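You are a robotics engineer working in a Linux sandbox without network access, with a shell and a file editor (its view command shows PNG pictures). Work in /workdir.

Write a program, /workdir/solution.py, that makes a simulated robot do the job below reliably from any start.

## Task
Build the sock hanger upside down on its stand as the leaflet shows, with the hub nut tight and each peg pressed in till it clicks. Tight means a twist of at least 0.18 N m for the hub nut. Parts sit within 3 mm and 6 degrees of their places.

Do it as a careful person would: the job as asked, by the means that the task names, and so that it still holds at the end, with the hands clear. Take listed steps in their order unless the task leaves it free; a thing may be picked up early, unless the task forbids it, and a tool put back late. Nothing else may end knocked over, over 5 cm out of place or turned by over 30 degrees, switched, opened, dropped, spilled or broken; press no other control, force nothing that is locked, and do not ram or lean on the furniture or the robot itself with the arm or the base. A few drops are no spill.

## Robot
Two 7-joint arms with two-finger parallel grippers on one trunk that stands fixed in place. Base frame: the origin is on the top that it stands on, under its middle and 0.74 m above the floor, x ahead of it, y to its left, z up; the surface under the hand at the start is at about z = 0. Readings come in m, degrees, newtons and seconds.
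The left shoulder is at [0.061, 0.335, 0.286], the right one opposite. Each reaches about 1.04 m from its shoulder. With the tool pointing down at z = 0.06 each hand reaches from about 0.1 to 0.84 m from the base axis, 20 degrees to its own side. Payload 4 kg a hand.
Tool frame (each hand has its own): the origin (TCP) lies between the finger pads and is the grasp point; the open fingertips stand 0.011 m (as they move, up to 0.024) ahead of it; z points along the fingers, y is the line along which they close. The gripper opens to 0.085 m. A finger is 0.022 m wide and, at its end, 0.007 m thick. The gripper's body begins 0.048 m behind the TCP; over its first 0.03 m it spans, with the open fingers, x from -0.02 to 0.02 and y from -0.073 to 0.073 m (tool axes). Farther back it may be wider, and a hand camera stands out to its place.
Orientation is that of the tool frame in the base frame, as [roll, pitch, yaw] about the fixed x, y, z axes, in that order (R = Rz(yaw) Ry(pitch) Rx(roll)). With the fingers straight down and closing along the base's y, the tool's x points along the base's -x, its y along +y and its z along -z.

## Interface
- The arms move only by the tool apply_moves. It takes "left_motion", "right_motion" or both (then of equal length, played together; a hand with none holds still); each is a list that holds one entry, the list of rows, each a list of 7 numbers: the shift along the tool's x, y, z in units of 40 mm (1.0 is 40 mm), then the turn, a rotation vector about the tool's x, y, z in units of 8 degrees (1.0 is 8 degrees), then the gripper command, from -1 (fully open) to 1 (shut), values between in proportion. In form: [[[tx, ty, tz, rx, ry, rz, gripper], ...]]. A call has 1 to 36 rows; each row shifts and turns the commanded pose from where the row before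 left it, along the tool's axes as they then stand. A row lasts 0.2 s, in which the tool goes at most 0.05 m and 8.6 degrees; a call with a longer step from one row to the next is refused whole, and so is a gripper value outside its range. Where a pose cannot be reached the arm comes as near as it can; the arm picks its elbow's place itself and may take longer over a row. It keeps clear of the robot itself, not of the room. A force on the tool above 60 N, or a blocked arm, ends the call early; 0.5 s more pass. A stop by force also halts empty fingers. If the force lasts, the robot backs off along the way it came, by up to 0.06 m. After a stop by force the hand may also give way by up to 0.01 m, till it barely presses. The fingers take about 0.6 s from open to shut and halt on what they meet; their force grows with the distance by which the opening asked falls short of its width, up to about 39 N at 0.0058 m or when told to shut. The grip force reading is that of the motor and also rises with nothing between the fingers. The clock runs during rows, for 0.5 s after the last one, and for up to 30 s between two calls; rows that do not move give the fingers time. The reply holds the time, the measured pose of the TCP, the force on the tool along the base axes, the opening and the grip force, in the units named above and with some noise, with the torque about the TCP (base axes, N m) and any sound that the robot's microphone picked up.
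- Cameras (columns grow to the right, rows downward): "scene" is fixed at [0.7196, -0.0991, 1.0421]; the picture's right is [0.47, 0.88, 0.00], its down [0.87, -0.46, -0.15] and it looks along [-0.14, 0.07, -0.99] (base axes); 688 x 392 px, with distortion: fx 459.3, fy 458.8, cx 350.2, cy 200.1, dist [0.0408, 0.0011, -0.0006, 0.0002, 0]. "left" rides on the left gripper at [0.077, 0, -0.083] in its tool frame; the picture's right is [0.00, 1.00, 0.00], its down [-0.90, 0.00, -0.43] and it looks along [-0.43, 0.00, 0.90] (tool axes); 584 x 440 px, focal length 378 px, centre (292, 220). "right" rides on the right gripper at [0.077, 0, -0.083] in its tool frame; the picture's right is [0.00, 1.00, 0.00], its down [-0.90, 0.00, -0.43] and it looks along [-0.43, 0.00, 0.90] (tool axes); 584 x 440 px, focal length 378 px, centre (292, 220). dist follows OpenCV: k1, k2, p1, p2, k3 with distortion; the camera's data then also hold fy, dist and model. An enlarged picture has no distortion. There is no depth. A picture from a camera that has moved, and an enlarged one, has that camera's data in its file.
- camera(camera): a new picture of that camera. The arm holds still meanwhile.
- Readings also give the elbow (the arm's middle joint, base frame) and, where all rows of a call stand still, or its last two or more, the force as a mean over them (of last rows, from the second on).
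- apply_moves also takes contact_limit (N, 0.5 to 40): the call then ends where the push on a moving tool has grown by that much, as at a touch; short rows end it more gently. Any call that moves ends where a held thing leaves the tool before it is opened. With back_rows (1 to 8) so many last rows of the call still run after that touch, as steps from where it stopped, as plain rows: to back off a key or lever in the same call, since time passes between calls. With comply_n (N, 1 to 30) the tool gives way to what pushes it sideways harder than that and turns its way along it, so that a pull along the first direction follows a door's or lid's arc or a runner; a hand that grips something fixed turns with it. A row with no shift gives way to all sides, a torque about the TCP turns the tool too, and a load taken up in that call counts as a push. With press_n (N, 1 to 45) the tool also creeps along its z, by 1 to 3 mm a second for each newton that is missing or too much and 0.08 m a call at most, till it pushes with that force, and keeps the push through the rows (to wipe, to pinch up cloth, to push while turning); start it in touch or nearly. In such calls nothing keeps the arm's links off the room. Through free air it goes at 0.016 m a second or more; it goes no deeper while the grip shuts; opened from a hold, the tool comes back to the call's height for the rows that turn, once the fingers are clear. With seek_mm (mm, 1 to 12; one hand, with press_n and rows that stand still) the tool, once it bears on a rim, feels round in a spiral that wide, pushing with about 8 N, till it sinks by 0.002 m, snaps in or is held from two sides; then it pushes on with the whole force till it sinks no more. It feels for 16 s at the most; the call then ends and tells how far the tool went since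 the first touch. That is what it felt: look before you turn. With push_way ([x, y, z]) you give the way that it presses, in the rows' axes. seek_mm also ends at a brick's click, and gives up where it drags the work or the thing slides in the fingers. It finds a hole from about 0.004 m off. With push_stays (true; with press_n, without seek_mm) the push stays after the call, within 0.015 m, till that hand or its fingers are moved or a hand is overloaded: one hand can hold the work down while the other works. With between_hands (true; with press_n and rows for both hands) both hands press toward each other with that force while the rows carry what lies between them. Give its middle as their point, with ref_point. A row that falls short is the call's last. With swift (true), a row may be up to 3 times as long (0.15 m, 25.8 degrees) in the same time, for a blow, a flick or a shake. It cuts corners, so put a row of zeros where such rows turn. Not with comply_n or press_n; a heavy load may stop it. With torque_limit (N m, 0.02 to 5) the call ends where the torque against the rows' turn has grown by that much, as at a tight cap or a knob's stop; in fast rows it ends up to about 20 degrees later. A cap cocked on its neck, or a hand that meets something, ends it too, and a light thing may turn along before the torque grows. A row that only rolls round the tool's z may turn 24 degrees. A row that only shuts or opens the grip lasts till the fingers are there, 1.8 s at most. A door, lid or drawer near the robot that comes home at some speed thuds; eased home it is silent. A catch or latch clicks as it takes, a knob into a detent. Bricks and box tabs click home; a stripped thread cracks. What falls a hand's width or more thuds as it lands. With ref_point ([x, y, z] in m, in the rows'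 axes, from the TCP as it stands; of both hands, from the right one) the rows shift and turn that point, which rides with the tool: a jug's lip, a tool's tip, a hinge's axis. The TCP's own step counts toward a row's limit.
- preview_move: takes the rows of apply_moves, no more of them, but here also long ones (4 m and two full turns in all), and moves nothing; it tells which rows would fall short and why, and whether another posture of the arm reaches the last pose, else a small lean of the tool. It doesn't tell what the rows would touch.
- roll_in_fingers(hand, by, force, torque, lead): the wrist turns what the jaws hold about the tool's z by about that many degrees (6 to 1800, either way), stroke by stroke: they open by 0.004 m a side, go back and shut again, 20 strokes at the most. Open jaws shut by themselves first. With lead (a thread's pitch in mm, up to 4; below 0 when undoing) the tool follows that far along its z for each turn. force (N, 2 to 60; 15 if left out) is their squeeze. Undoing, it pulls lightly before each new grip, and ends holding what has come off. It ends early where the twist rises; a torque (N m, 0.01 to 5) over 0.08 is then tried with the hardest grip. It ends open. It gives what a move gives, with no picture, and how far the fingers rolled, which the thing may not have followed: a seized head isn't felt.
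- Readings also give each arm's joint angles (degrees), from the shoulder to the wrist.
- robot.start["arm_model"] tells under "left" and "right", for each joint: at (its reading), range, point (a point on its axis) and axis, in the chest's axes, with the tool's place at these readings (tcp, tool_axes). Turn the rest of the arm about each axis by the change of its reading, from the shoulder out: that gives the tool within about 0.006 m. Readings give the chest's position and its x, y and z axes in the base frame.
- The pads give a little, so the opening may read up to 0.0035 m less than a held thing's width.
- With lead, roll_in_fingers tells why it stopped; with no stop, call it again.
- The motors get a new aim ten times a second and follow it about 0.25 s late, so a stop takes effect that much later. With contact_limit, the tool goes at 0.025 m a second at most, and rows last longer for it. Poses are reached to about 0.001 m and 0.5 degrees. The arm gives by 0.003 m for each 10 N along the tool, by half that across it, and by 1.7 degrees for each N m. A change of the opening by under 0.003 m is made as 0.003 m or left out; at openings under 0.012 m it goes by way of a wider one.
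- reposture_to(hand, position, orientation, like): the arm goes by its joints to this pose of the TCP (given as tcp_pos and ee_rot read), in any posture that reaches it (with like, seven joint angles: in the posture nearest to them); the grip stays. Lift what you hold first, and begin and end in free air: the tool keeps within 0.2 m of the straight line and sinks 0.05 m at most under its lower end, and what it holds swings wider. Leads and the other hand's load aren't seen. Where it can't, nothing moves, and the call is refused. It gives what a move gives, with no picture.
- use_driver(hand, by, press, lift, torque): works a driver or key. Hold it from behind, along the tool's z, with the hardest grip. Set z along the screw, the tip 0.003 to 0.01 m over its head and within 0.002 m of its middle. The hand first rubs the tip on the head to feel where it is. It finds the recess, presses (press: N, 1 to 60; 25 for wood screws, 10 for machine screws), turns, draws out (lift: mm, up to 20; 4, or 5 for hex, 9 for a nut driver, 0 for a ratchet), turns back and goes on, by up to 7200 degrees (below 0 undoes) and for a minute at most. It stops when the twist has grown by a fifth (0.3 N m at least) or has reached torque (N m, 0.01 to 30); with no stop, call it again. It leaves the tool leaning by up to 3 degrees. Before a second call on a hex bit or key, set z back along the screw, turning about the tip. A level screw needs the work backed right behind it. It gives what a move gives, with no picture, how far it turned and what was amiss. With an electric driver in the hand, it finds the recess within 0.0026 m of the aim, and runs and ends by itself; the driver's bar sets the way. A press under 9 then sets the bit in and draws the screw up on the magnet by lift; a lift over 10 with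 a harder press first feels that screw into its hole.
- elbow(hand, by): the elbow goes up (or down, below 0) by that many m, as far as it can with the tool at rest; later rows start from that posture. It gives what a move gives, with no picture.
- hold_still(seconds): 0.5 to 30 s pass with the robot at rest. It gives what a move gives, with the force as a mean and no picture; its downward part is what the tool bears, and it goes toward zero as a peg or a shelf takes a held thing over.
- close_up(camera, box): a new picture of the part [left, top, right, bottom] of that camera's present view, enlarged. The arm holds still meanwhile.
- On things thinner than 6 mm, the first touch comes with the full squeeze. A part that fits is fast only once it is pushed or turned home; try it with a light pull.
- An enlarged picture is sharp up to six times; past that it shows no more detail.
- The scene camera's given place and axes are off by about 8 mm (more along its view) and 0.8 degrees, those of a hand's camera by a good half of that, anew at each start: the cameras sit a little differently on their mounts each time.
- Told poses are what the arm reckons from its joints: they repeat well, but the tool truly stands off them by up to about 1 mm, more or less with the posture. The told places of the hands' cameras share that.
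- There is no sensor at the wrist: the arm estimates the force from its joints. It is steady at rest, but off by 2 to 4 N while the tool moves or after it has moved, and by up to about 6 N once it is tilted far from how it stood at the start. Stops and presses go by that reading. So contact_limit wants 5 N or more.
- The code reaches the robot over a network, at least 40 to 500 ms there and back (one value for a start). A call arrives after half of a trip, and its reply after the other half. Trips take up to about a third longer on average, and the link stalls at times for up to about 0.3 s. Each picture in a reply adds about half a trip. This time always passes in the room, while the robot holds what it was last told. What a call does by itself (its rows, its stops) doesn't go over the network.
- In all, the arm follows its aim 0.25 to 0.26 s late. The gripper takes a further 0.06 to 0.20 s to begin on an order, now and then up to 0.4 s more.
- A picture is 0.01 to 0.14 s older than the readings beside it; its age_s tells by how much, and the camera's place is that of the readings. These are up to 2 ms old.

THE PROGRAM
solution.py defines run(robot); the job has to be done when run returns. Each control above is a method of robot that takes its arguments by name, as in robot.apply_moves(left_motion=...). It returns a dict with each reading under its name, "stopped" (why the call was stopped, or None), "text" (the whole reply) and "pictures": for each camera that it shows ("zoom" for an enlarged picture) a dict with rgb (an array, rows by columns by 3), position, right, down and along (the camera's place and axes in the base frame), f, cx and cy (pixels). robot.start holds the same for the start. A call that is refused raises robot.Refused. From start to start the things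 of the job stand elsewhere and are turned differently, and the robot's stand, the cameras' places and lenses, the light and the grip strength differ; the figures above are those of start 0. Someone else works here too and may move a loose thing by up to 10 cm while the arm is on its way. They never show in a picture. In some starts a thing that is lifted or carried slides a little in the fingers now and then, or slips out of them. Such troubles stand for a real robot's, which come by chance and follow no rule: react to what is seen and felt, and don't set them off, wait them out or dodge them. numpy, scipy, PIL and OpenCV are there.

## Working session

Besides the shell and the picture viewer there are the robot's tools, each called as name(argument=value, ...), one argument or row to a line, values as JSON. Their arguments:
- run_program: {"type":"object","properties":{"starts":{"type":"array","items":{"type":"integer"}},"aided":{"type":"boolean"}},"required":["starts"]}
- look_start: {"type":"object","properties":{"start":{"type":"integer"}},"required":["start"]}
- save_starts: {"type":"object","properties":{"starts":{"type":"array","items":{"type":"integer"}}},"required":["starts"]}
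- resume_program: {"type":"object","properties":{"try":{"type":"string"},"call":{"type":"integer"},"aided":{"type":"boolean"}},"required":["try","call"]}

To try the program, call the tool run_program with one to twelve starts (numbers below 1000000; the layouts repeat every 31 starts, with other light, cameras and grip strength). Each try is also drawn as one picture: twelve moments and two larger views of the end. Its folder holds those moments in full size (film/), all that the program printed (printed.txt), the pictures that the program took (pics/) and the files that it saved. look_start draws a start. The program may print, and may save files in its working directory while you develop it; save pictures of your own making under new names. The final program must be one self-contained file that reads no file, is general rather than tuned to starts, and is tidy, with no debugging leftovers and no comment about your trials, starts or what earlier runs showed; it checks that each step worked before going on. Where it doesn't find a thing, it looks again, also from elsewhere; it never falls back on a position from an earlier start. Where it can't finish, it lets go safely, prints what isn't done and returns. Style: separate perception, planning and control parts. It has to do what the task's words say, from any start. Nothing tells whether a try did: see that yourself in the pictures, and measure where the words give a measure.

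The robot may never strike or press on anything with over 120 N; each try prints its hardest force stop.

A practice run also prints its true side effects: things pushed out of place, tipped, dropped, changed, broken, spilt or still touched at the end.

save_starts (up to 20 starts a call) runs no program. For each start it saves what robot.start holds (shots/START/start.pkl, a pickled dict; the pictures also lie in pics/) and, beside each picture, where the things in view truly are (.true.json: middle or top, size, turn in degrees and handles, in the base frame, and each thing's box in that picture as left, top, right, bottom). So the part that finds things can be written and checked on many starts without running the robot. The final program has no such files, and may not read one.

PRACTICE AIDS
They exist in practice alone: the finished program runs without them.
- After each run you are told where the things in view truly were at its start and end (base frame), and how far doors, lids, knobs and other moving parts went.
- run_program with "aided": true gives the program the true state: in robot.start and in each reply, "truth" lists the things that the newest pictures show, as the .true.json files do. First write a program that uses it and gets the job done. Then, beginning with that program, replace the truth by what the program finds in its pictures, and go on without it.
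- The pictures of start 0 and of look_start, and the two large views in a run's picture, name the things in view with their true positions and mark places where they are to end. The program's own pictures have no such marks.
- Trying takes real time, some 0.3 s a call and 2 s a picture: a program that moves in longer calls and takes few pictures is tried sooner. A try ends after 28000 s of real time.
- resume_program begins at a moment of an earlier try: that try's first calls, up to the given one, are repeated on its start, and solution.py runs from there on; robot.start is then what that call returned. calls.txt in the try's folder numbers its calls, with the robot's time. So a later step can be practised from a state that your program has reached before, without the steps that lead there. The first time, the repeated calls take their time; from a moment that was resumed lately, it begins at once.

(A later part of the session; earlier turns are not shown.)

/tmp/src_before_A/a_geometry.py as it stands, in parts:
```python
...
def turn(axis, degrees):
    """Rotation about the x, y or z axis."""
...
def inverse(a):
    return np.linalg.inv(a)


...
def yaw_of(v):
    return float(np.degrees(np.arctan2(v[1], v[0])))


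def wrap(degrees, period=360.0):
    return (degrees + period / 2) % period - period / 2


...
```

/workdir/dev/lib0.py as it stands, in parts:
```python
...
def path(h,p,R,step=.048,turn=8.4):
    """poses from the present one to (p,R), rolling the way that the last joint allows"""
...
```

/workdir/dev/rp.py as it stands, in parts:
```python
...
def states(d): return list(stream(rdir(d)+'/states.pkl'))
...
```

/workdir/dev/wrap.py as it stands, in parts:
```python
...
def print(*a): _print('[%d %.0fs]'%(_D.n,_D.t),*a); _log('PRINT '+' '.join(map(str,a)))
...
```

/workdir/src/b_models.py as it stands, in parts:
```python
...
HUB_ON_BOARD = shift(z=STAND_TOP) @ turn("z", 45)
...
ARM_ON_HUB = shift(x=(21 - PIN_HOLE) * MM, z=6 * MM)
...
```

```bash
cd /workdir; sed -n 470,940p src/f_job.py
```

```text
    def may_be_hemmed_in(self, part):
        ways = (Part(part.kind, part.level_frame() @ turn("z", end) @ part.kind.lies[0]) for end in (0, 180))
        return spacing_on_plan(part.pose, self.bench.hub) < 0.19 and any(self.is_hemmed_in(way, 3.5) for way in ways)

    def clear_the_stand(self):
        """Moves aside the pegs and the nut that lie on or close to the stand, or hidden between its walls."""
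        passed, unseen_bays = [], list(BAYS)
        self.next_hands = self.hands
        while True:
            fresh = [part for kind in (NUT, *PEG_HOLES) for part in self.candidates(kind)
                     if all(spacing_on_plan(part.pose, place) > 12 * MM for place in passed)]
            doubtful = [part for part in fresh if self.may_be_hemmed_in(part)]
            passed += [part.pose for part in fresh if part not in doubtful]
            if doubtful:
                hand, part = self.choose(doubtful, self.hands)
                part = self.inspect(hand, part)
                if self.is_hemmed_in(part, 5.0):
                    self.pick(hand, part, for_fitting=False)
                    self.put_aside(hand)
                    part = self.bench.loose[-1]
                passed.append(part.pose)
            elif unseen_bays:
                self.look_over(*unseen_bays.pop(), 0.16)
            else:
                return

    # ----- Fitting -----

    def refit_hub(self, view, hidden_by=()):
        """Follows the hub. Seen close to its stop, it is taken to stand there."""
        bench = self.bench
        screens = bench.fitted_solids() + list(hidden_by)
        hub, score = max((fit_pose([view], HUB, bench.hub @ turn("z", by), (2, 2, 0.3, 0, 0, 2), NEAR, screens)
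                          for by in (0, -4, 4)), key=lambda fit: fit[1] - angle(fit[0], bench.hub) / 60)
        if score < 0.25:
            raise Lost("the hub was not made out")
        bench.hub = hub
        if abs(bench.hub_slack()) < 3:
            at_stop = hub @ turn("z", -bench.hub_slack())
            bench.hub, _ = fit_pose([view], HUB, at_stop, (1, 1, 0.3, 0, 0, 0), FINE, screens)

    def over_hub(self, hand, height):
        """The easiest upright tool pose on the hub's axis, with the jaws between the arms."""
        tools = [self.bench.hub @ tool_down((0, 0, height), yaw) for yaw in range(45, 360, 90)]
        return min(tools, key=lambda tool: hand.reach.effort(tool, 0.5 * hand.roll))

    def turn_hub_to_its_stop(self):
        """Takes up the hub's play in its stand, so that tightening the nut will not twist it under the arms."""
        bench = self.bench
        hand = self.hand_for(bench.hub[:3, 3])
        height = 13.5 * MM + fingertip(8 * MM)
        hand.travel(shift(z=STANDOFF) @ self.over_hub(hand, height), bench.obstacles(), 30 * MM)
        self.refit_hub(hand.zoom(HUB.solid.at(bench.hub).corners))
        tool = self.over_hub(hand, height)
        hand.slide(shift(z=12 * MM) @ tool, exact=True)
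        turned = hand.feel(tool) < 3 * MM and hand.shut_on(8 * MM)
        if turned:
            hand.turn_against(bench.hub_slack() + 3, 0.25)
            bench.move_hanger(bench.hub @ turn("z", -bench.hub_slack()) @ inverse(bench.hub))
        hand.set_opening(30 * MM)
        hand.slide(shift(z=STANDOFF) @ hand.aim)
        self.refit_hub(hand.zoom(HUB.solid.at(bench.hub).corners))
        if not turned or abs(bench.hub_slack()) > 4:
            raise Mishap("the hub did not turn to its stop")

    def fit_all(self, kind, indices):
        for index in indices:
            if (kind, index) not in self.bench.fitted:
                self.persist(self.fit, kind, index, attempts=20)
                print(f"Fitted {kind.name} {kind.count - self.bench.lacking(kind)} of {kind.count}.")

    def fit(self, kind, index):
        if (kind, index) in self.bench.fitted:
            return
        if kind in PEG_HOLES and abs(self.bench.hanger_yaw()) > 2:
            self.straighten()
        self.seat_load(self.fetch(kind, index), index)
        self.setbacks.clear()

    def seat_load(self, hand, index):
        kind = hand.load.kind
        seat_it = {ARM: self.lay_arm, NUT: self.start_nut}.get(kind, self.press_peg)
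        if not any(seat_it(hand, index, self.line_up(hand, index)) for _ in range(3)):
            self.bench.suspect(kind, self.bench.seat(kind, index))
            raise Lost(f"the {kind.name} does not go onto its seat")

    def seat_for(self, hand, index):
        """The seat of the held part; of a round part's seats, the one easiest for the arm."""
        kind, in_hand = hand.load.kind, hand.load.in_hand
        turns = {ARM: [0], NUT: range(0, 360, 15)}.get(kind, (0, 180))
        seats = [self.bench.seat(kind, index) @ turn("z", by) for by in turns]
        seats = [seat for seat in seats if self.has_room(hand, seat @ inverse(in_hand))]
        if not seats:
            raise Mishap(f"the {kind.name} cannot be fitted in this grip")
        roll = 0.0 if kind is NUT else hand.roll
        return min(seats, key=lambda seat: min(hand.reach.effort(seat @ inverse(in_hand), roll), 9)
                   + angle(seat, hand.held().pose) / 900)

    def has_room(self, hand, tool):
        """Whether the fingers keep off the hanger as they press in a peg and let go of it."""
        return hand.load.kind not in PEG_HOLES or all(
            self.bench.fixed().gap(gripper(hand.load.width + more).at(tool)) > 1 * MM for more in (0, RELEASE))

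    def line_up(self, hand, index):
        """Hovers over the seat and sees it and the held part in one picture. Returns the tool pose that seats it."""
        bench, kind = self.bench, hand.load.kind
        seat = self.seat_for(hand, index)
        on_seat = inverse(bench.seat(kind, index)) @ seat
        hand.travel(shift(z=HOVER[kind]) @ seat @ inverse(hand.load.in_hand), bench.obstacles())
        if kind in PEG_HOLES:
            below = apply(seat, box(-35, 35, -35, 35, 30, 30))
        else:
            below = HUB.solid.at(bench.hub).corners.reshape(-1, 3)
        view = hand.zoom(np.vstack([below, hand.held().solid().corners.reshape(-1, 3)]), 5 * MM)
        self.check_load(hand, view)
        if kind in PEG_HOLES:
            self.refit_arms(view, [index], [hand.held().solid()])
        else:
            self.refit_hub(view, [hand.held().solid()])
        tool = bench.seat(kind, index) @ on_seat @ inverse(hand.load.in_hand)
        is_askew = kind in PEG_HOLES and hand.gap > FLANK_GAP
        if is_askew or not is_ready(hand.load) or not self.has_room(hand, tool):
            raise Mishap(f"the {kind.name} has slid in the fingers")
        return tool

    def refit_arms(self, view, indices, hidden_by=()):
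        """Follows some of the fastened arms, and with them the whole hanger."""
        bench, places = self.bench, {}
        screens = bench.fitted_solids(but=[ARM]) + list(hidden_by)
        for index, by in itertools.product(indices, (0, -2.5, 2.5, -5, 5)):
            if index not in places:
                guess = bench.hub @ turn("z", by) @ inverse(bench.hub) @ bench.fitted[ARM, index].pose
                seen, score = fit_pose([view], ARM.shape, guess, (2, 2, 0.2, 0, 0, 1), NEAR[1:], screens)
                if score > 0.55:
                    places[index] = seen
        if 2 * len(places) < len(indices):
            raise Lost("the arms were not made out")
        bench.move_arms(places)

    def sighting(self, view, kind, seat, spread, but=None):
        """A part as it is seen near its seat."""
        return Part(kind, *fit_pose([view], kind.shape, seat, spread, NEAR[1:], self.bench.fitted_solids([but])))

    def arm_on_pin(self, view, index):
        """Looks whether an arm lies flat on that pin, and enters what it finds."""
        bench = self.bench
        bench.fitted.pop((ARM, index), None)
        seat, pin = bench.seat(ARM, index), shift(x=PIN_HOLE * MM)
        for by in (0, -4, 4, -8, 8):
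            arm = self.sighting(view, ARM, seat @ pin @ turn("z", by) @ inverse(pin), (2, 2, 2, 1, 2, 2))
            if arm.score > 0.6 and bench.take_as_fitted(arm):
                return True
        bench.suspect(ARM, seat)
        return False

    def lay_arm(self, hand, index, tool):
        """Lowers the held arm, at and round its place, till it sinks onto the pin. Returns whether it did."""
        seat = self.bench.seat(ARM, index)
        for probe in ARM_PROBES_MM:
            over = pose(seat[:3, :2] @ probe * MM) @ tool
            hand.slide(shift(z=15 * MM) @ over, exact=True)
            if hand.feel(shift(z=-2 * MM) @ over, 4 * MM) < 5.5 * MM:
                break
        else:
            hand.slide(shift(z=HOVER[ARM]) @ tool)
            return False
        hand.release()
        hand.slide(shift(z=45 * MM) @ over)
        hub_top = apply(self.bench.hub, box(-36, 36, -36, 36, 0, 0))
        view = hand.zoom(np.vstack([apply(seat, ARM_BODY), hub_top]), 5 * MM)
        if not self.arm_on_pin(view, index):
            raise Mishap("the arm does not lie true on its pin")
        return True

    def view_of_hanger(self, height=0.15):
        hand = self.hand_for(self.bench.hub[:3, 3])
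        hand.travel(self.over_hub(hand, height), self.bench.obstacles(), FULL_OPENING)
        return hand, hand.view()

    def grip_arm(self, place):
        """Shuts a hand on the outer half of the arm that lies at about that place. Returns the hand."""
        hand = self.hand_for(place[:3, 3])
        tool = hand.easiest(place @ shift(x=38 * MM) @ ARM.grips[0] @ turn("z", flip) for flip in (0, 180))
        hand.travel(shift(z=STANDOFF) @ tool, self.bench.obstacles(), ARM.width + 2 * RELEASE)
        hand.slide(shift(z=14 * MM) @ tool, exact=True)
        if hand.feel(tool) > 3.5 * MM or not hand.shut_on(ARM.width):
            hand.release()
            hand.slide(shift(z=STANDOFF) @ tool)
            raise Mishap("the fingers missed the arm")
        return hand

    def check_the_arms(self):
        """Returns whether all arms lie true. Those that lie askew on their pins are nudged into line."""
        bench = self.bench
        _, view = self.view_of_hanger()
        self.refit_hub(view)
        if not all([self.arm_on_pin(view, index) for index in range(ARM.count)]):
            return False
        if abs(bench.hub_slack()) > 1:
            self.turn_hub_to_its_stop()
            return False
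        askew = [index for index in range(ARM.count)
                 if angle(bench.fitted[ARM, index].pose, bench.seat(ARM, index)) > 1.3]
        for index in askew:
            hand = self.grip_arm(bench.seat(ARM, index))
            bench.fitted[ARM, index].pose = bench.seat(ARM, index)
            hand.release()
            hand.slide(shift(z=STANDOFF) @ hand.aim)
        return not askew

    def turn_arm_over(self, index):
        """One hand lifts an arm off its pin; the other takes it from below and lays it back."""
        bench = self.bench
        _, view = self.view_of_hanger()
        self.refit_hub(view)
        if (ARM, index) in bench.fitted and self.arm_on_pin(view, index):
            hand = self.grip_arm(bench.fitted[ARM, index].pose)
            arm = bench.fitted.pop((ARM, index))
            hand.load = Load(ARM, inverse(hand.tool) @ arm.pose @ turn("x", 180), ARM.width)
            hand.slide(shift(z=HOVER[ARM]) @ hand.aim)
            self.hand_over(hand, self.partner(hand))
            self.seat_load(self.partner(hand), index)

    def start_nut(self, hand, _index, tool):
        """Sets the nut on the stud and gives it its first turns."""
        tool = NUT_ON_STUD @ inverse(NUT_ON_HUB) @ tool
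        hand.slide(shift(z=8 * MM) @ tool, exact=True)
        hand.feel(shift(z=-4 * MM) @ tool, 6 * MM)
        hand.load = None
        hand.screw(720, NUT_TORQUE)
        if self.nut_on_stud(hand) is None:
            raise Lost("the nut did not take the thread")
        return True

    def nut_on_stud(self, hand):
        """Lifts the open fingers and looks. Returns the nut if it sits on the stud."""
        bench = self.bench
        hand.set_opening(NUT.width + 2 * RELEASE)
        hand.slide(shift(z=30 * MM) @ hand.aim)
        bench.fitted.pop((NUT, 0), None)
        seat = bench.hub @ NUT_ON_HUB @ shift(z=3 * MM)
        nut = self.sighting(hand.zoom(NUT.solid.at(seat).corners), NUT, seat, (1.5, 1.5, 4, 2, 2, 0))
        if nut.score > SURE and bench.take_as_fitted(nut):
            return nut
        bench.suspect(NUT, seat)
        return None

    def straddle_nut(self, hand):
        nut = self.bench.fitted[NUT, 0].pose
        tool = pose(nut[:3, 3] + NUT.grips[0][:3, 3], self.over_hub(hand, 0.04)[:3, :3])
        hand.travel(shift(z=STANDOFF) @ tool, self.bench.obstacles(), NUT.width + RELEASE)
        hand.slide(shift(z=18 * MM) @ tool, exact=True)
        if hand.feel(tool) > 4 * MM:
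            hand.slide(shift(z=STANDOFF) @ tool)
            raise Mishap("the fingers missed the nut")

    def tighten_nut(self):
        bench = self.bench
        for _ in range(6):
            if (NUT, 0) not in bench.fitted:
                self.fit(NUT, 0)
            hand = self.hand_for(bench.hub[:3, 3])
            self.straddle_nut(hand)
            tight = ("twist" in hand.screw(720, NUT_TORQUE) and hand.shut_on(NUT.width)
                     and hand.turn_against(25, NUT_TORQUE))
            nut = self.nut_on_stud(hand)
            if tight and nut and nut.pose[2, 3] - bench.seat(NUT, 0)[2, 3] < 3 * MM:
                self.nut_tight = True
                print("The hub nut is tight.")
                return
        self.take_nut_off()
        raise Lost("the nut does not come tight")

    def take_nut_off(self):
        bench = self.bench
        self.nut_tight = False
        self.take_stock()
        for _ in range(8):
            if (NUT, 0) not in bench.fitted:
                return
            hand = self.hand_for(bench.hub[:3, 3])
            self.straddle_nut(hand)
            hand.screw(-1080, 3 * NUT_TORQUE)
            bench.move_hanger(bench.hub @ turn("z", HUB_PLAY - bench.hanger_yaw()) @ inverse(bench.hub))
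            if hand.gap > NUT.width + 3 * MM:
                self.nut_on_stud(hand)
            elif hand.shut_on(NUT.width):
                del bench.fitted[NUT, 0]
                hand.load = Load(NUT, inverse(NUT.grips[0]), NUT.width)
                hand.slide(shift(z=STANDOFF) @ hand.aim)
                self.put_aside(hand)
        raise Mishap("the nut does not come off")

    def straighten(self):
        """Turns the fastened hanger by its nut until the arms lie along the stand."""
        bench = self.bench
        for _ in range(4):
            hand, view = self.view_of_hanger(0.13)
            self.refit_arms(view, range(ARM.count))
            by = bench.hanger_yaw()
            if abs(by) < 1:
                return
            self.straddle_nut(hand)
            if hand.shut_on(NUT.width):
                hand.turn_against(by, 0.15)
                bench.move_hanger(bench.hub @ turn("z", -by) @ inverse(bench.hub))
            hand.release()
            hand.slide(shift(z=STANDOFF) @ hand.aim)

    def peg_height(self, hand, kind, index):
        """How far a peg stands above its seat; infinite if none is seen there."""
        seat = self.bench.seat(kind, index)
        view = hand.zoom(apply(seat, np.vstack([PEG_BODY, box(-30, 30, -30, 30, 30, 30)])))
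        with suppress(Lost):
            self.refit_arms(view, [index], [kind.solid.at(seat)])
        seat = self.bench.seat(kind, index)
        peg = max((self.sighting(view, kind, shift(z=rise * MM) @ seat, (0.4, 0.4, 3, 1, 1, 6)) for rise in (0, 5, 9)),
                  key=lambda peg: peg.score)
        return peg.pose[2, 3] - seat[2, 3] if peg.score > 0.4 else np.inf

    def find_hole(self, hand, tool):
        """Touches down with the stem till it sinks into the hole. Returns the peg's height over its seat, or None.

        A picture tells depth only roughly. A stem that touches early is farther along the camera's
        line of sight than it seemed, so the search goes on from nearer to the camera.
        """
        def touch(probe):
            over = pose(toward_camera[:3, :2] @ probe * MM) @ tool
            hand.slide(shift(z=PEG_STEM + 7 * MM) @ over, exact=True)
            return hand.feel(shift(z=-PEG_STEM) @ over, 2 * PEG_STEM + 4 * MM) - PEG_STEM

        sight = (tool @ CAMERA_ON_TOOL)[:3, 3] - apply(tool @ hand.load.in_hand, PEG_HALF_LENGTH * UP)
        toward_camera, probe = turn("z", yaw_of(sight)), (0, 0)
        heights = {probe: touch(probe)}
        ahead = np.clip((heights[probe] - PEG_STEM) / MM * np.hypot(*sight[:2]) / sight[2], 0, 2)
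        untried = [(x + ahead, y) for x, y in PEG_PROBES_MM]
        while heights[probe] > (sunk := max(PEG_STEM - 0.6 * MM, max(heights.values()) - 1.6 * MM)):
            probe = min(heights, key=heights.get)
            if heights[probe] > sunk:
                if not untried:
                    hand.slide(shift(z=HOVER[hand.load.kind]) @ tool)
                    return None
                probe = untried.pop(0)
            heights[probe] = touch(probe)
        return heights[probe]

    def push_on_peg(self, hand, seat):
        """Presses on the end of a standing peg with the shut fingers. Returns whether it clicked."""
        tool = frame(seat[:3, 3] + (PEG_HALF_LENGTH + fingertip(0)) * UP, -UP, hand.aim[:3, 0])
        hand.travel(shift(z=STANDOFF) @ tool, self.bench.obstacles(), 0.0)
        clicked = hand.feel(shift(z=-3 * MM) @ tool, PEG_STEM + 6 * MM) > 1 * MM and hand.press(PEG_FORCES[-1], -UP)
        hand.slide(shift(z=STANDOFF) @ tool)
        return clicked

    def draw_peg_out(self, hand, index):
        """Lifts the held peg. Returns whether it came out; if the hanger came along, sets that down again."""
        arm, down, lift = self.bench.fitted[ARM, index], hand.aim, 10 * MM
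        hand.slide(shift(z=lift) @ down)
        view = hand.zoom(arm.solid().corners)
        screens = self.bench.fitted_solids(but=[ARM]) + [hand.held().solid()]
        seen, _ = max((fit_pose([view], ARM.shape, shift(z=rise) @ arm.pose, (0.3, 1.5, 4, 1, 1, 1), FINE, screens)
                       for rise in (0, lift / 2, lift)), key=lambda fit: fit[1])
        if seen[2, 3] - arm.pose[2, 3] < 0.4 * lift:
            hand.slide(shift(z=HOVER[hand.load.kind]) @ down)
            return True
        hand.feel(down)
        return False

    def press_peg(self, hand, index, tool):
        bench, kind = self.bench, hand.load.kind
        self.link.heard_click()
        touched_at = self.find_hole(hand, tool)
        if touched_at is None:
            return False
        clicked = any(hand.press(force, -UP) for force in PEG_FORCES)
        if not clicked:
            sunk = min(touched_at, self.peg_height(hand, kind, index)) < 3 * MM
            if self.draw_peg_out(hand, index):
                self.silent_pushes[index] += sunk and (YELLOW_PEG, index) not in bench.fitted
                if self.silent_pushes[index] == 2:
                    self.silent_pushes[index] = 0
                    raise UpsideDown(index)
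                return False
        overlap = apply(inverse(hand.load.in_hand), fingertip(kind.width) * UP)[2] + PEG_HALF_LENGTH
        hand.release()
        hand.slide(shift(z=overlap + 16 * MM) @ tool)
        height = self.peg_height(hand, kind, index)
        peg = Part(kind, bench.seat(kind, index), 0.6)
        if not clicked and height == np.inf:
            bench.suspect(kind, peg.pose)
            raise Lost(f"the {kind.name} is not in its hole")
        bench.fitted[kind, index] = peg
        if not clicked or 5 * MM < height < np.inf:
            clicked = self.push_on_peg(hand, peg.pose) or clicked
        self.unclicked.discard((kind, index))
        if not clicked:
            self.unclicked.add((kind, index))
        return True

    def leaning_pegs(self, hand, index):
        """Looks at an arm from close by. Returns those of its pegs that are not seen to stand upright."""
        bench = self.bench
        middle = bench.fitted[ARM, index].pose @ shift(x=20 * MM)
        tool = hand.easiest(middle @ tool_down((0, 0, 0.11), yaw) for yaw in (90, -90))
        hand.travel(tool, bench.obstacles(), FULL_OPENING)
        view = hand.zoom(apply(middle, box(-60, 60, -15, 15, 0, 65)))
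        self.refit_arms(view, [index])
        pegs = [fit_standing_peg(view, kind, bench.seat(kind, index), bench.fitted_solids([bench.fitted[kind, index]]))
                for kind in PEG_HOLES]
        return [peg for peg in pegs if peg.score < SURE or angle_between(peg.pose[:3, 2], -UP) > 3.3
                or distance(peg.pose, bench.seat(peg.kind, index)) > 2.2 * MM]

    def set_upright(self, hand, peg, index):
        """Shuts the jaws across a peg's top, which brings it over its hole. Returns whether the peg is there.

        One that was far out may have worked up in its hole, and is pressed home once more.
        """
        seat = self.bench.seat(peg.kind, index)
        top = apply(inverse(seat) @ peg.pose, (0, 0, -PEG_HALF_LENGTH))[:2]
        across = np.abs(top).argmax()
        sweep = np.clip(top[across], -16 * MM, 16 * MM)
        top[across] -= sweep
        spot = apply(seat, (*top, 8 * MM - PEG_HALF_LENGTH - fingertip(peg.kind.width)))
        tool = hand.easiest(frame(spot, -UP, way * seat[:3, 1 - across]) for way in (1, -1))
        hand.travel(shift(z=STANDOFF) @ tool, self.bench.obstacles(), peg.kind.width + RELEASE + 2 * abs(sweep))
        hand.slide(shift(z=14 * MM) @ tool, exact=True)
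        is_there = True
        if hand.feel(tool) < 3 * MM:
            is_there = hand.shut_on(peg.kind.width) or hand.gap > 5 * MM
            was_far_out = distance(peg.pose, seat) > 3 * MM
            if is_there and was_far_out and np.linalg.norm(top) < 6 * MM and hand.press(PEG_FORCES[0], -UP):
                self.unclicked.discard((peg.kind, index))
            hand.release()
        hand.slide(shift(z=STANDOFF) @ tool)
        return is_there

    def check_the_pegs(self):
        """Rights the pegs that lean in their holes. Returns whether all are still in them."""
        bench, leaning = self.bench, []
        for index in range(ARM.count):
            hand = self.hand_for(bench.fitted[ARM, index].pose[:3, 3])
            for _ in range(6):
                pegs = self.leaning_pegs(hand, index)
                if not pegs:
                    break
                if not self.set_upright(hand, pegs[0], index):
                    bench.suspect(pegs[0].kind, bench.fitted.pop((pegs[0].kind, index)).pose)
                    return False
            leaning += pegs
        self.straighten()
        if leaning:
            raise Mishap(f"a {leaning[0].kind.name} does not stand upright")
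        return True


def run(robot):
    job = Job(robot)
    try:
        job.build()
    except Unfinished as reason:
        print(f"Stopped because {reason}.")
    job.let_go()
    left = job.left_to_do()
    print(f"Not done: {', '.join(left)}." if left else "The sock hanger is built.")
```

```bash
cd /workdir; cat dev/wrap.py; cat dev/rp.py; cat dev/build.sh; cat /tmp/ed.py; ls runs | tail -8
```

```text
# ---------------- development wrapper ----------------
import pickle as _pk, time as _tm, traceback as _tb, io as _io
_plain_run = run
class _D: depth=0; n=0; t=0.0; out=None; job=None; states=None; hook=None
def _log(s):
    if _D.out: _D.out.write('%3d %6.1f %s%s\n'%(_D.n,_D.t,' '*_D.depth,s)); _D.out.flush()
def _fmt(x):
    if isinstance(x,np.ndarray) and x.shape==(4,4):
        return '<%.1f %.1f %.1f y%.1f t%.0f>'%(*(x[:3,3]*1000),yaw_of(x[:3,0] if abs(x[2,2])>.5 else x[:3,2]),min(angle_between(x[:3,2],UP),angle_between(x[:3,2],-UP)))
    if isinstance(x,np.ndarray): return str(np.round(x,3).tolist()) if x.size<8 else '[..]'
    if isinstance(x,Part): return '%s%s s%.2f'%(x.kind.name,_fmt(x.pose),x.score)
    if isinstance(x,Load): return 'Load(%s %s w%.0f)'%(x.kind.name,np.round(untwist(x.in_hand)*[1e3,1e3,1e3,1,1,1],1).tolist(),x.width*1000)
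    if isinstance(x,Grasp): return 'Grasp(%s o%.0f w%.0f c%.1f)'%(_fmt(x.tool),x.opening*1000,x.load.width*1000,x.difficulty)
    if isinstance(x,Kind): return x.name
    if isinstance(x,Hand): return x.side
    if isinstance(x,(float,np.floating)): return '%.4g'%x
    if isinstance(x,(tuple,list)): return '('+', '.join(filter(None,map(_fmt,x)))+')' if len(x)<14 else '(%d)'%len(x)
    if isinstance(x,(str,int,bool,np.bool_)) or x is None: return str(x)
    return ''
def _trace(f,name,enter=True):
    def g(*a,**k):
        if enter: _log('%s %s'%(name,_fmt(a))); _D.depth+=1
        try: r=f(*a,**k)
        except Exception as e:
            if enter: _D.depth-=1
            raise
        if enter: _D.depth-=1
        if r is not None or not enter: _log('%s -> %s'%(name,_fmt(r)))
        if _D.hook: _D.hook(name,a,k,r)
        return r
    return g
for _n in 'find_the_bench calibrate clear_the_stand turn_hub_to_its_stop fit search inspect pick approach drag put_aside hand_over hold_out undo_the_nut line_up lay_arm check_the_arms start_nut screw nut_on_stud tighten_nut straighten press_peg find_hole push_on_peg take_stock peg_height check_the_hanger look_at park take_nut_off turn_arm_over grip_arm draw_peg_out check_the_pegs leaning_pegs set_upright look_over'.split():
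    if hasattr(Job,_n): setattr(Job,_n,_trace(getattr(Job,_n),_n,_n not in('peg_height','park','look_at')) if _n not in('park','look_at') else getattr(Job,_n))
for _n in 'feel press shut_on turn_against screw wipe'.split(): setattr(Hand,_n,_trace(getattr(Hand,_n),_n,False))
def _outer(f,name):
    def g(*a,**k):
        busy=getattr(_D,'busy',False); _D.busy=True
        try: return f(*a,**k) if busy else _trace(f,name,False)(*a,**k)
        finally: _D.busy=busy
    return g
for _n in 'find_board find_leaflet calibrate find_parts locate fit_load fit_standing_peg fit_pose plan_grasp plan_drag plan_put_aside plan_handover'.split(): globals()[_n]=_outer(globals()[_n],_n)
_print=print
def print(*a): _print('[%d %.0fs]'%(_D.n,_D.t),*a); _log('PRINT '+' '.join(map(str,a)))
def _pack(r):
    r=dict(r); r['pictures']={c:dict(p,rgb=cv2.imencode('.png',p['rgb'])[1]) for c,p in r.get('pictures',{}).items()}; return r
class _Recorder:
    def __init__(s,robot,folder='.'):
        s.robot,s.start,s.Refused=robot,robot.start,robot.Refused; s.f=open(folder+'/calls.pkl','wb'); _pk.dump((0,'start',{},_pack(robot.start)),s.f)
    def __getattr__(s,name):
        def call(**k):
            _D.n+=1
            try: r=getattr(s.robot,name)(**k)
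            except s.Refused as e: _log('REFUSED %s %s'%(name,e)); _pk.dump((_D.n,name,k,str(e)),s.f); raise
            dt=r.get('t',_D.t)-_D.t; _D.t+=dt; _pk.dump((_D.n,name,k,_pack(r)),s.f); s.f.flush()
            side=k.get('hand') or ('left' if 'left_motion' in k else 'right' if 'right_motion' in k else None)
            opts=' '.join('%s=%s'%(a,_fmt(b)) for a,b in k.items() if 'motion' not in a and a!='hand')
            if side:
                T=pose(r[side+'_tcp_pos'],Rotation.from_euler('xyz',r[side+'_ee_rot'],degrees=True).as_matrix())
                extra=' '.join('%s=%s'%(a,b) for a,b in r.items() if b and not a.startswith(('left','right','chest')) and a not in('t','text','pictures','truth'))
                _log('# %s %s%s %s +%.1fs %s g%.1f F%s q%s %s'%(side[0].upper(),name.replace('apply_moves','mv'),len(k.get(side+'_motion',[[]])[0]) or '',opts,dt,_fmt(T),r[side+'_finger_gap']*1000,np.round(r[side+'_ft_force']).astype(int).tolist(),','.join('%.0f'%x for x in r[side+'_joint angles']),extra))
            else: _log('# %s %s'%(name,opts))
            return r
        return call
def _state(job):
    part=lambda p:(p.kind.name,p.pose,p.score); b=job.bench
    return dict(n=_D.n,bench=(b.board,b.leaflet,b.hub,[part(p) for p in b.loose],{(k[0].name,k[1]):part(p) for k,p in b.fitted.items()}),
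        hands=[(h.correction,h.aim,h.opening,job.boards.get(h)) for h in job.hands],tight=job.nut_tight,offsets=[h.offset for h in job.hands],doubts=(job.first_arms,job.doubts))
def _restore(job,st):
    K={k.name:k for k in KINDS}; part=lambda p:Part(K[p[0]],p[1],p[2]); b=st['bench']
    job.bench=Bench(b[0],b[1],b[2],[part(p) for p in b[3]],{(K[k[0]],k[1]):part(p) for k,p in b[4].items()})
    for h,(c,a,o,bd) in zip(job.hands,st['hands']): h.correction,h.aim,h.opening=c,a,o; job.boards[h]=bd
    job.nut_tight=st['tight']
    for h,o in zip(job.hands,st.get('offsets',[])): h.offset=o
    if 'doubts' in st: job.first_arms,job.doubts=st['doubts']
_persist=Job.persist
def _persist_logged(self,step,*a,**k):
    _D.job=self
    if self.bench and _D.states and not any(h.load for h in self.hands): _pk.dump(_state(self),_D.states); _D.states.flush(); _log('STATE saved')
    return _persist(self,step,*a,**k)
Job.persist=_persist_logged
def _stream(path):
    with open(path,'rb') as f:
        while True:
            try: yield _pk.load(f)
            except EOFError: return
def _unpack(r):
    r=dict(r); r['pictures']={c:dict(p,rgb=cv2.imdecode(p['rgb'],-1)) for c,p in r.get('pictures',{}).items()}; return r
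RESUME=None
def run(robot,folder='.'):
    _D.out=open(folder+'/trace.txt','w'); _D.states=open(folder+'/states.pkl','wb'); _D.n=0; _D.t=robot.start['t']; _D.depth=0
    rec=_Recorder(robot,folder); c0=_tm.process_time()
    try:
        if RESUME:
            st,start=_pk.loads(RESUME); now=robot.start; rec.start=_unpack(start); job=Job(rec); job.link.readings.update(now); _D.n=st['n']; _restore(job,st)
            try: _rest(job)
            except Unfinished as e: print('Stopped',e)
            job.let_go()
        else: _plain_run(rec)
    except Exception: _log(_tb.format_exc()); _print(_tb.format_exc()[-900:])
    _print('calls %d, t %.0f, cpu %.0f'%(_D.n,_D.t,_tm.process_time()-c0))
def _rest(self):
    self.assemble()
"""helpers to look at a recorded try"""
import core
from core import *
exec(compile(open('/workdir/dev/wrap.py').read(),'wrap','exec'),core.__dict__) if os.environ.get('WRAP') else None
def rdir(d): return glob.glob('/workdir/runs/'+d+'*')[0] if not os.path.isdir('/workdir/runs/'+d) else '/workdir/runs/'+d
def stream(path):
    with open(path,'rb') as f:
        while True:
            try: yield pickle.load(f)
            except EOFError: return
def unpack(r):
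    r=dict(r); r['pictures']={c:dict(p,rgb=cv2.imdecode(p['rgb'],-1)) for c,p in r.get('pictures',{}).items()}; return r
def calls(d): return {c[0]:c for c in stream(rdir(d)+'/calls.pkl')}
def states(d): return list(stream(rdir(d)+'/states.pkl'))
def pics(d,ns,out='/workdir/pics/m.png',cols=3,scale=.8):
    C=calls(d); ims=[]
    for n in ns:
        for c,p in unpack(C[n][3])['pictures'].items():
            im=p['rgb'][:,:,::-1].copy(); cv2.putText(im,'%d %s'%(n,c),(4,16),0,.6,(255,0,255),2); ims.append(im)
    mont(ims,out,cols,scale)
class Done(BaseException): pass
class Replay:
    """feeds the recorded replies back"""
    class Refused(Exception): pass
    def __init__(s,d,until=10**6):
        s.C=calls(d); s.start=unpack(s.C[0][3]); s.n=0; s.until=until
    def __getattr__(s,name):
        def call(**k):
            s.n+=1
            if s.n>s.until or s.n not in s.C: raise Done
            n,nm,kk,r=s.C[s.n]
            if nm!=name: print('diverged at',n,nm,name); raise Done
            if isinstance(r,str): raise s.Refused(r)
            return unpack(r)
        return call
def bench_at(d,n):
    st=[s for s in states(d) if s['n']<=n][-1]; K={k.name:k for k in KINDS}; part=lambda p:Part(K[p[0]],p[1],p[2]); b=st['bench']
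    return Bench(b[0],b[1],b[2],[part(p) for p in b[3]],{(K[k[0]],k[1]):part(p) for k,p in b[4].items()}),st
def view_at(C,n,st):
    side=C[n][2]['camera']; p=list(unpack(C[n][3])['pictures'].values())[0]
    if side=='scene': return View(p)
    m=max(k for k in C if k<=n and isinstance(C[k][3],dict) and side+'_finger_gap' in C[k][3])
    if 'offsets' in st: p=dict(p,position=np.add(p['position'],st['offsets'][side=='right']))
    return View(p,st['hands'][side=='right'][0],min(C[m][3][side+'_finger_gap'],.085))
def f(T): return '<%.1f %.1f %.1f y%.1f t%.0f>'%(*(T[:3,3]*1000),yaw_of(T[:3,0] if abs(T[2,2])>.5 else T[:3,2]),min(angle_between(T[:3,2],UP),angle_between(T[:3,2],-UP)))
if __name__=='__main__': pics(sys.argv[1],[int(a) for a in sys.argv[2:]],cols=3 if len(sys.argv)>6 else 2)
#!/bin/bash
# dev build: source + logging wrapper + optional extra from stdin args
cd /workdir; cat src/*.py dev/wrap.py "$@" > solution.py; python -c "import ast;ast.parse(open('/workdir/solution.py').read())"
import re
def sub(path, old, new, count=1):
    s = open(path).read()
    assert s.count(old) >= 1, (path, old)
    assert count != 1 or s.count(old) == 1, (path, old, s.count(old))
    open(path, 'w').write(s.replace(old, new))
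B, C, D, E, F = ['/workdir/src/' + n for n in ('b_models.py', 'c_perception.py', 'd_planning.py', 'e_control.py', 'f_job.py')]
fake11t
fake1t
fake3
fake5
fake5t
fake6
fake7
fake9
```

```bash
cd /workdir/dev; cat > /tmp/yaws.py <<'E'
import sys; sys.path.insert(0,'/workdir/dev')
from rp import *
for d in sys.argv[1:]:
    print(d)
    for st in states(d):
        b=st['bench']; F=b[4]
        if ('hub nut',0) in F:
            hub=yaw_of(b[2][:3,0]); bd=yaw_of((b[0]@HUB_ON_BOARD)[:3,0])
            print(st['n'],len(F),'hub %.2f'%wrap(hub-bd,90),' '.join('%6.2f'%wrap(yaw_of(F['arm',i][1][:3,0])-bd,90) for i in range(4)), ' | '.join('%5.1f %5.1f'%tuple((inverse(b[0]@HUB_ON_BOARD@turn('z',90*round((yaw_of(F['arm',i][1][:3,0])-bd)/90))@ARM_ON_HUB)@F['arm',i][1])[:2,3]*1000) for i in range(4)))
E
python /tmp/yaws.py 025_start22 025_start20 025_start21 025_start23
```

```text
025_start22
184 5 hub -4.90  -4.94  -5.31  -5.36  -5.24   0.2  -5.5 |   1.2  -6.8 |  -1.0  -7.2 |  -1.3  -6.4
203 5 hub -4.90  -4.94  -5.31  -5.36  -5.24   0.2  -5.5 |   1.2  -6.8 |  -1.0  -7.2 |  -1.3  -6.4
214 5 hub 0.23  -0.49  -0.22   0.70  -0.33   1.0   1.8 |   1.9  -1.6 |  -0.4  -1.3 |  -2.2   0.5
230 5 hub 0.23  -0.49  -0.22   0.70  -0.33   0.9   0.7 |   0.8  -1.5 |  -0.3  -0.2 |  -1.0   0.4
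258 6 hub 0.59  -0.13   0.14   1.06   0.03   1.3   1.2 |   0.9  -1.5 |  -0.7   0.2 |  -1.1   1.3
289 7 hub 0.12  -0.60  -0.33   0.59  -0.44   1.1   1.0 |   1.3  -1.9 |  -0.5  -0.8 |  -1.5   0.5
319 8 hub -0.79  -1.51  -1.24  -0.32  -1.34   0.7  -0.4 |   1.0  -2.6 |  -0.1  -1.7 |  -1.3  -1.1
360 9 hub -0.37  -1.09  -0.83   0.09  -0.93   1.6  -0.4 |   0.5  -3.0 |  -1.0  -0.6 |  -0.7   0.3
392 10 hub -0.42  -1.14  -0.87   0.05  -0.97   2.0   1.1 |   2.1  -3.5 |  -1.5  -2.3 |  -2.3   0.8
421 11 hub -0.92  -1.64  -1.37  -0.45  -1.47   0.7  -1.7 |  -0.1  -2.8 |  -0.1  -0.8 |  -0.2  -1.2
450 12 hub -1.62  -2.34  -2.07  -1.15  -2.18  -0.4  -2.4 |   0.0  -2.6 |   0.9  -1.8 |  -0.4  -3.2
481 13 hub -0.23  -0.95  -0.68   0.24  -0.78   1.9   0.3 |   1.0  -3.2 |  -1.3  -1.0 |  -1.2   0.9
025_start20
191 5 hub -4.90  -4.49  -4.75  -4.93  -4.91  -0.8  -7.0 |  -1.1  -5.3 |  -0.0  -5.1 |   0.6  -7.0
209 5 hub -4.90  -4.49  -4.75  -4.93  -4.91  -0.8  -7.0 |  -1.1  -5.3 |  -0.0  -5.1 |   0.6  -7.0
221 5 hub -0.08  -0.02   0.01   0.34  -0.12  -0.1  -1.5 |  -1.4   0.4 |   0.5   1.7 |   1.3  -0.2
229 5 hub -0.01   0.06   0.08   0.41  -0.05   0.9  -0.6 |  -0.6  -0.5 |  -0.5   0.9 |   0.5   0.9
260 6 hub -2.55  -2.49  -2.47  -2.14  -2.60   0.3  -2.5 |   0.6  -3.2 |  -0.1  -3.5 |  -0.8  -2.8
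305 7 hub -0.18  -1.01   0.29   0.70  -0.16  -0.3   0.1 |   1.5  -0.3 |  -0.3  -0.7 |  -1.1   0.1
334 8 hub -0.52  -1.36  -0.05   0.36  -0.50   0.2  -1.3 |   0.6  -1.3 |  -0.8  -0.2 |  -0.2   0.2
363 9 hub 0.20  -0.64   0.67   1.07   0.21   0.1   1.1 |   2.0  -0.3 |  -0.7  -0.8 |  -1.7   1.0
393 10 hub -1.05  -1.89  -0.58  -0.17  -1.03  -0.5  -2.4 |   0.1  -1.3 |  -0.1  -0.4 |   0.3  -1.1
424 11 hub 0.07  -0.76   0.54   0.95   0.09   0.3  -1.1 |  -0.1  -0.6 |  -0.8   1.2 |   0.4   1.0
455 12 hub -0.09  -0.93   0.37   0.78  -0.08   0.4  -1.7 |  -0.4  -0.9 |  -1.0   1.3 |   0.7   0.9
488 13 hub 0.75  -0.09   1.21   1.62   0.76   0.5   1.7 |   2.0  -0.0 |  -1.1  -0.0 |  -1.6   2.1
025_start21
165 5 hub -4.90  -4.78  -5.32  -4.84  -5.04  -0.7  -5.9 |   0.5  -5.8 |  -0.4  -6.5 |  -0.9  -5.6
182 5 hub -4.90  -4.78  -5.32  -4.84  -5.04  -0.7  -5.9 |   0.5  -5.8 |  -0.4  -6.5 |  -0.9  -5.6
195 5 hub 0.13  -0.02  -0.44   0.21   0.38  -2.1   0.6 |   1.8   1.0 |   0.5  -1.2 |  -1.6  -0.7
209 5 hub 0.14  -0.01  -0.42   0.23   0.40  -1.4  -0.0 |   1.1   0.2 |  -0.2  -0.5 |  -1.0   0.1
241 6 hub 0.29   0.14  -0.27   0.38   0.54   0.0   1.4 |   2.3  -1.0 |  -1.6  -1.5 |  -2.1   1.7
275 7 hub 2.36   2.21   1.79   2.44   2.61  -0.1   2.0 |   0.3   1.7 |  -1.6   3.0 |  -0.3   4.1
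321 8 hub 0.03  -0.40  -0.18   0.11   0.20  -1.0  -0.0 |   0.1  -0.6 |  -0.6  -1.0 |  -1.2   0.5
355 9 hub 0.07  -0.37  -0.14   0.15   0.24  -0.6   0.0 |   0.1  -0.9 |  -1.0  -1.0 |  -1.3   1.0
386 10 hub 0.60   0.17   0.39   0.68   0.77  -0.5   0.7 |   0.1  -0.4 |  -1.1  -0.3 |  -1.3   1.8
419 11 hub 0.54   0.11   0.33   0.62   0.71  -0.6   0.6 |   0.1  -0.3 |  -1.0  -0.4 |  -1.2   1.5
449 12 hub 0.89   0.46   0.69   0.98   1.07   0.9   0.8 |  -0.2  -1.4 |  -2.5   0.3 |  -1.0   3.5
480 13 hub 0.55   0.12   0.35   0.64   0.73   0.0   0.7 |   0.2  -1.0 |  -1.6  -0.5 |  -1.4   2.2
025_start23
208 5 hub -4.90  -4.91  -4.90  -4.19  -4.96  -1.5  -5.3 |   0.7  -4.8 |   0.3  -6.9 |  -1.3  -7.3
224 5 hub -4.90  -4.91  -4.90  -4.19  -4.96  -1.5  -5.3 |   0.7  -4.8 |   0.3  -6.9 |  -1.3  -7.3
235 5 hub 0.24   0.09   0.64   0.66   0.19  -1.7   0.0 |   0.3   1.7 |   1.0   0.2 |  -0.2  -0.8
246 5 hub 0.23   0.08   0.64   0.66   0.18  -0.4  -0.6 |  -0.3   0.4 |  -0.4   0.8 |   0.5   0.5
277 6 hub -0.59  -0.74  -0.18  -0.16  -0.64   0.5  -1.8 |  -0.4  -1.5 |  -1.2  -0.1 |   0.6   0.3
307 7 hub 0.10  -0.05   0.51   0.53   0.05  -0.1  -0.8 |  -0.3  -0.1 |  -0.6   0.6 |   0.5   0.6
355 8 hub 0.65   0.50   1.06   1.08   0.60   1.1   0.5 |   0.2  -0.6 |  -1.9   0.7 |  -0.1   2.6
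385 9 hub 1.49   1.34   1.90   1.92   1.44  -1.4   0.5 |  -0.8   3.0 |   0.7   2.8 |   0.9   1.0
416 10 hub 0.54   0.39   0.95   0.96   0.49   0.1   0.8 |   0.7   0.3 |  -0.8   0.2 |  -0.6   1.3
446 11 hub 0.87   0.72   1.28   1.30   0.82  -0.3   0.6 |   0.1   1.1 |  -0.4   1.1 |  -0.0   1.4
479 12 hub 0.59   0.44   1.00   1.02   0.54  -0.3   0.4 |   0.2   0.7 |  -0.5   0.7 |  -0.1   1.1
508 13 hub 1.07   0.92   1.48   1.50   1.02  -0.2   2.5 |   1.7   1.2 |  -0.6  -0.2 |  -1.6   1.8
```

```bash
cd /workdir; dev/tr 025_start22 480 520 190 | tail -70; ls runs/025_start22
```

```text
483 975.3 fit_standing_peg -> red<423.5 75.0 113.8 y137.6 t4> s0.79
483 975.3 leaning_pegs -> (red<423.5 75.0 113.8 y137.6 t4> s0.79)
483 975.3 set_upright (right, red<423.5 75.0 113.8 y137.6 t4> s0.79, 0)
484 977.2 # R mv2 +1.9s <423.2 76.3 189.2 y44.0 t0> g33.1 F[-1, 2, 2] q78,47,59,76,-40,78,25 
485 978.1 # R mv2 +0.9s <423.1 76.5 175.3 y44.1 t0> g33.1 F[-1, 2, 1] q77,48,58,78,-40,77,26 
486 979.1 # R mv2 +1.0s <423.1 75.0 176.4 y44.1 t0> g33.1 F[0, 2, 0] q78,48,58,78,-40,76,26 
487 980.0 # R mv2 +0.9s <424.5 76.0 175.4 y43.6 t0> g33.1 F[-2, 2, -1] q78,48,59,78,-40,76,25 
488 981.3 # R mv2 cl=6 +1.3s <422.7 76.5 161.3 y44.1 t0> g33.1 F[0, 1, 0] q78,49,59,80,-42,75,27 
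488 981.3 feel -> -0.0005103
489 982.5 # R mv1 +1.2s <422.8 76.5 161.4 y44.0 t0> g10.8 F[-1, 2, 0] q78,49,59,79,-42,75,27 
489 982.5 shut_on -> True
490 983.5 # R mv1 +1.0s <422.8 76.5 161.4 y44.1 t0> g24.5 F[-1, 2, -1] q78,49,59,79,-42,75,27 
491 984.4 # R mv2 +0.9s <422.9 76.6 189.7 y44.0 t0> g24.5 F[0, 0, -2] q78,47,59,76,-40,79,25 
491 984.4 set_upright -> True
491 984.4 leaning_pegs (right, 0)
492 985.9 # R mv2 +1.5s <440.3 55.8 190.9 y44.0 t0> g85.0 F[-2, 2, -1] q75,46,59,77,-39,78,28 
493 985.9 # close_up right box=(83, 78, 480, 378)
493 985.9 fit_pose -> (<454.1 42.2 82.6 y134.0 t0>, 0.8406)
493 985.9 fit_standing_peg -> yellow<457.1 40.9 113.8 y128.7 t2> s0.79
493 985.9 fit_standing_peg -> red<421.6 76.1 113.8 y135.4 t1> s0.86
493 985.9 leaning_pegs -> ()
493 985.9 leaning_pegs (right, 1)
494 989.2 # R mv12 +3.3s <438.6 -73.3 191.2 y134.6 t0> g85.0 F[-2, 1, -1] q61,30,40,95,-22,63,121 
495 989.2 # close_up right box=(84, 81, 479, 379)
495 989.2 fit_pose -> (<453.4 -59.6 82.6 y-136.6 t0>, 0.8713)
495 989.2 fit_standing_peg -> yellow<456.2 -56.9 113.2 y-140.3 t1> s0.78
495 989.2 fit_standing_peg -> red<419.9 -91.0 113.1 y-132.5 t1> s0.80
495 989.2 leaning_pegs -> ()
495 989.2 leaning_pegs (right, 2)
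496 992.5 # R mv12 +3.3s <570.3 -77.1 190.0 y44.4 t0> g85.0 F[-2, 0, 1] q53,50,58,70,-41,81,46 
497 992.5 # close_up right box=(83, 79, 482, 380)
497 992.5 fit_pose -> (<554.9 -60.2 82.6 y-44.9 t0>, 0.7475)
497 992.5 fit_standing_peg -> yellow<553.6 -58.9 113.2 y-41.0 t3> s0.78
497 992.5 fit_standing_peg -> red<588.1 -92.3 113.1 y-49.0 t1> s0.82
497 992.5 leaning_pegs -> (yellow<553.6 -58.9 113.2 y-41.0 t3> s0.78)
497 992.5 set_upright (right, yellow<553.6 -58.9 113.2 y-41.0 t3> s0.78, 2)
498 993.8 # R mv2 +1.3s <552.0 -57.9 189.1 y45.3 t0> g33.1 F[-2, 0, -1] q56,49,58,72,-40,80,44 
499 994.8 # R mv2 +1.0s <552.4 -58.2 174.8 y45.3 t0> g33.1 F[-2, 1, -1] q56,50,57,73,-41,78,45 
500 995.7 # R mv2 +0.9s <553.2 -58.4 176.2 y45.3 t0> g33.1 F[-2, 1, 0] q56,50,58,74,-41,78,45 
501 997.0 # R mv2 cl=6 +1.3s <553.5 -57.7 161.9 y45.3 t0> g33.1 F[-1, 2, 2] q56,50,57,75,-41,76,45 
501 997.0 feel -> 0.0002077
502 998.2 # R mv1 +1.2s <553.6 -57.8 161.9 y44.8 t0> g10.4 F[-2, 1, 2] q56,50,57,75,-41,76,45 
502 998.2 shut_on -> True
503 999.2 # R mv1 +1.0s <553.6 -57.8 161.9 y44.8 t0> g24.1 F[-2, 1, 2] q56,50,57,75,-41,76,45 
504 1000.1 # R mv2 +0.9s <552.6 -58.1 190.6 y44.8 t0> g24.1 F[0, 2, -2] q57,49,58,72,-40,80,44 
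504 1000.1 set_upright -> True
504 1000.1 leaning_pegs (right, 2)
505 1001.1 # R mv2 +1.0s <569.6 -74.6 191.2 y45.2 t0> g85.0 F[-1, 0, 1] q53,49,58,71,-40,80,46 
506 1001.1 # close_up right box=(84, 81, 479, 379)
506 1001.1 fit_pose -> (<555.0 -60.0 82.6 y-44.7 t0>, 0.7913)
506 1001.1 fit_standing_peg -> yellow<552.8 -57.3 113.8 y-40.1 t1> s0.79
506 1001.1 fit_standing_peg -> red<588.4 -91.8 113.8 y-49.0 t1> s0.82
506 1001.1 leaning_pegs -> ()
506 1001.1 leaning_pegs (right, 3)
507 1004.4 # R mv12 +3.3s <569.9 54.4 191.3 y134.2 t0> g85.0 F[0, 1, 0] q50,54,38,48,-30,85,112 
508 1004.4 # close_up right box=(84, 80, 479, 378)
508 1004.4 fit_pose -> (<555.6 40.1 82.6 y44.3 t0>, 0.7911)
508 1004.4 fit_standing_peg -> yellow<554.0 38.6 113.2 y48.7 t2> s0.80
508 1004.4 fit_standing_peg -> red<589.4 73.1 113.3 y40.5 t2> s0.82
508 1004.4 leaning_pegs -> ()
508 1004.4 straighten ()
509 1006.8 # R mv7 +2.4s <504.6 -10.9 205.0 y89.8 t0> g85.0 F[-1, 2, -1] q61,43,50,75,-32,77,78 
510 1006.8 # camera right
510 1006.8 fit_pose -> (<454.6 41.9 82.6 y134.1 t0>, 0.9649)
510 1006.8 fit_pose -> (<452.4 -59.1 82.6 y-136.3 t0>, 0.6029)
510 1006.8 fit_pose -> (<555.9 -60.5 82.6 y-44.4 t0>, 0.6403)
510 1006.8 fit_pose -> (<555.3 40.4 82.6 y44.4 t0>, 0.9429)
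510 1006.8 check_the_pegs -> True
511 1009.5 # R mv10 +2.7s <449.5 -420.2 329.5 y69.8 t0> g85.0 F[0, 2, -1] q35,19,67,90,-18,82,103 
511 1009.5 PRINT The sock hanger is built.
calls.pkl
calls.txt
film
film.png
pics
printed.txt
solution.py
states.pkl
trace.txt
```

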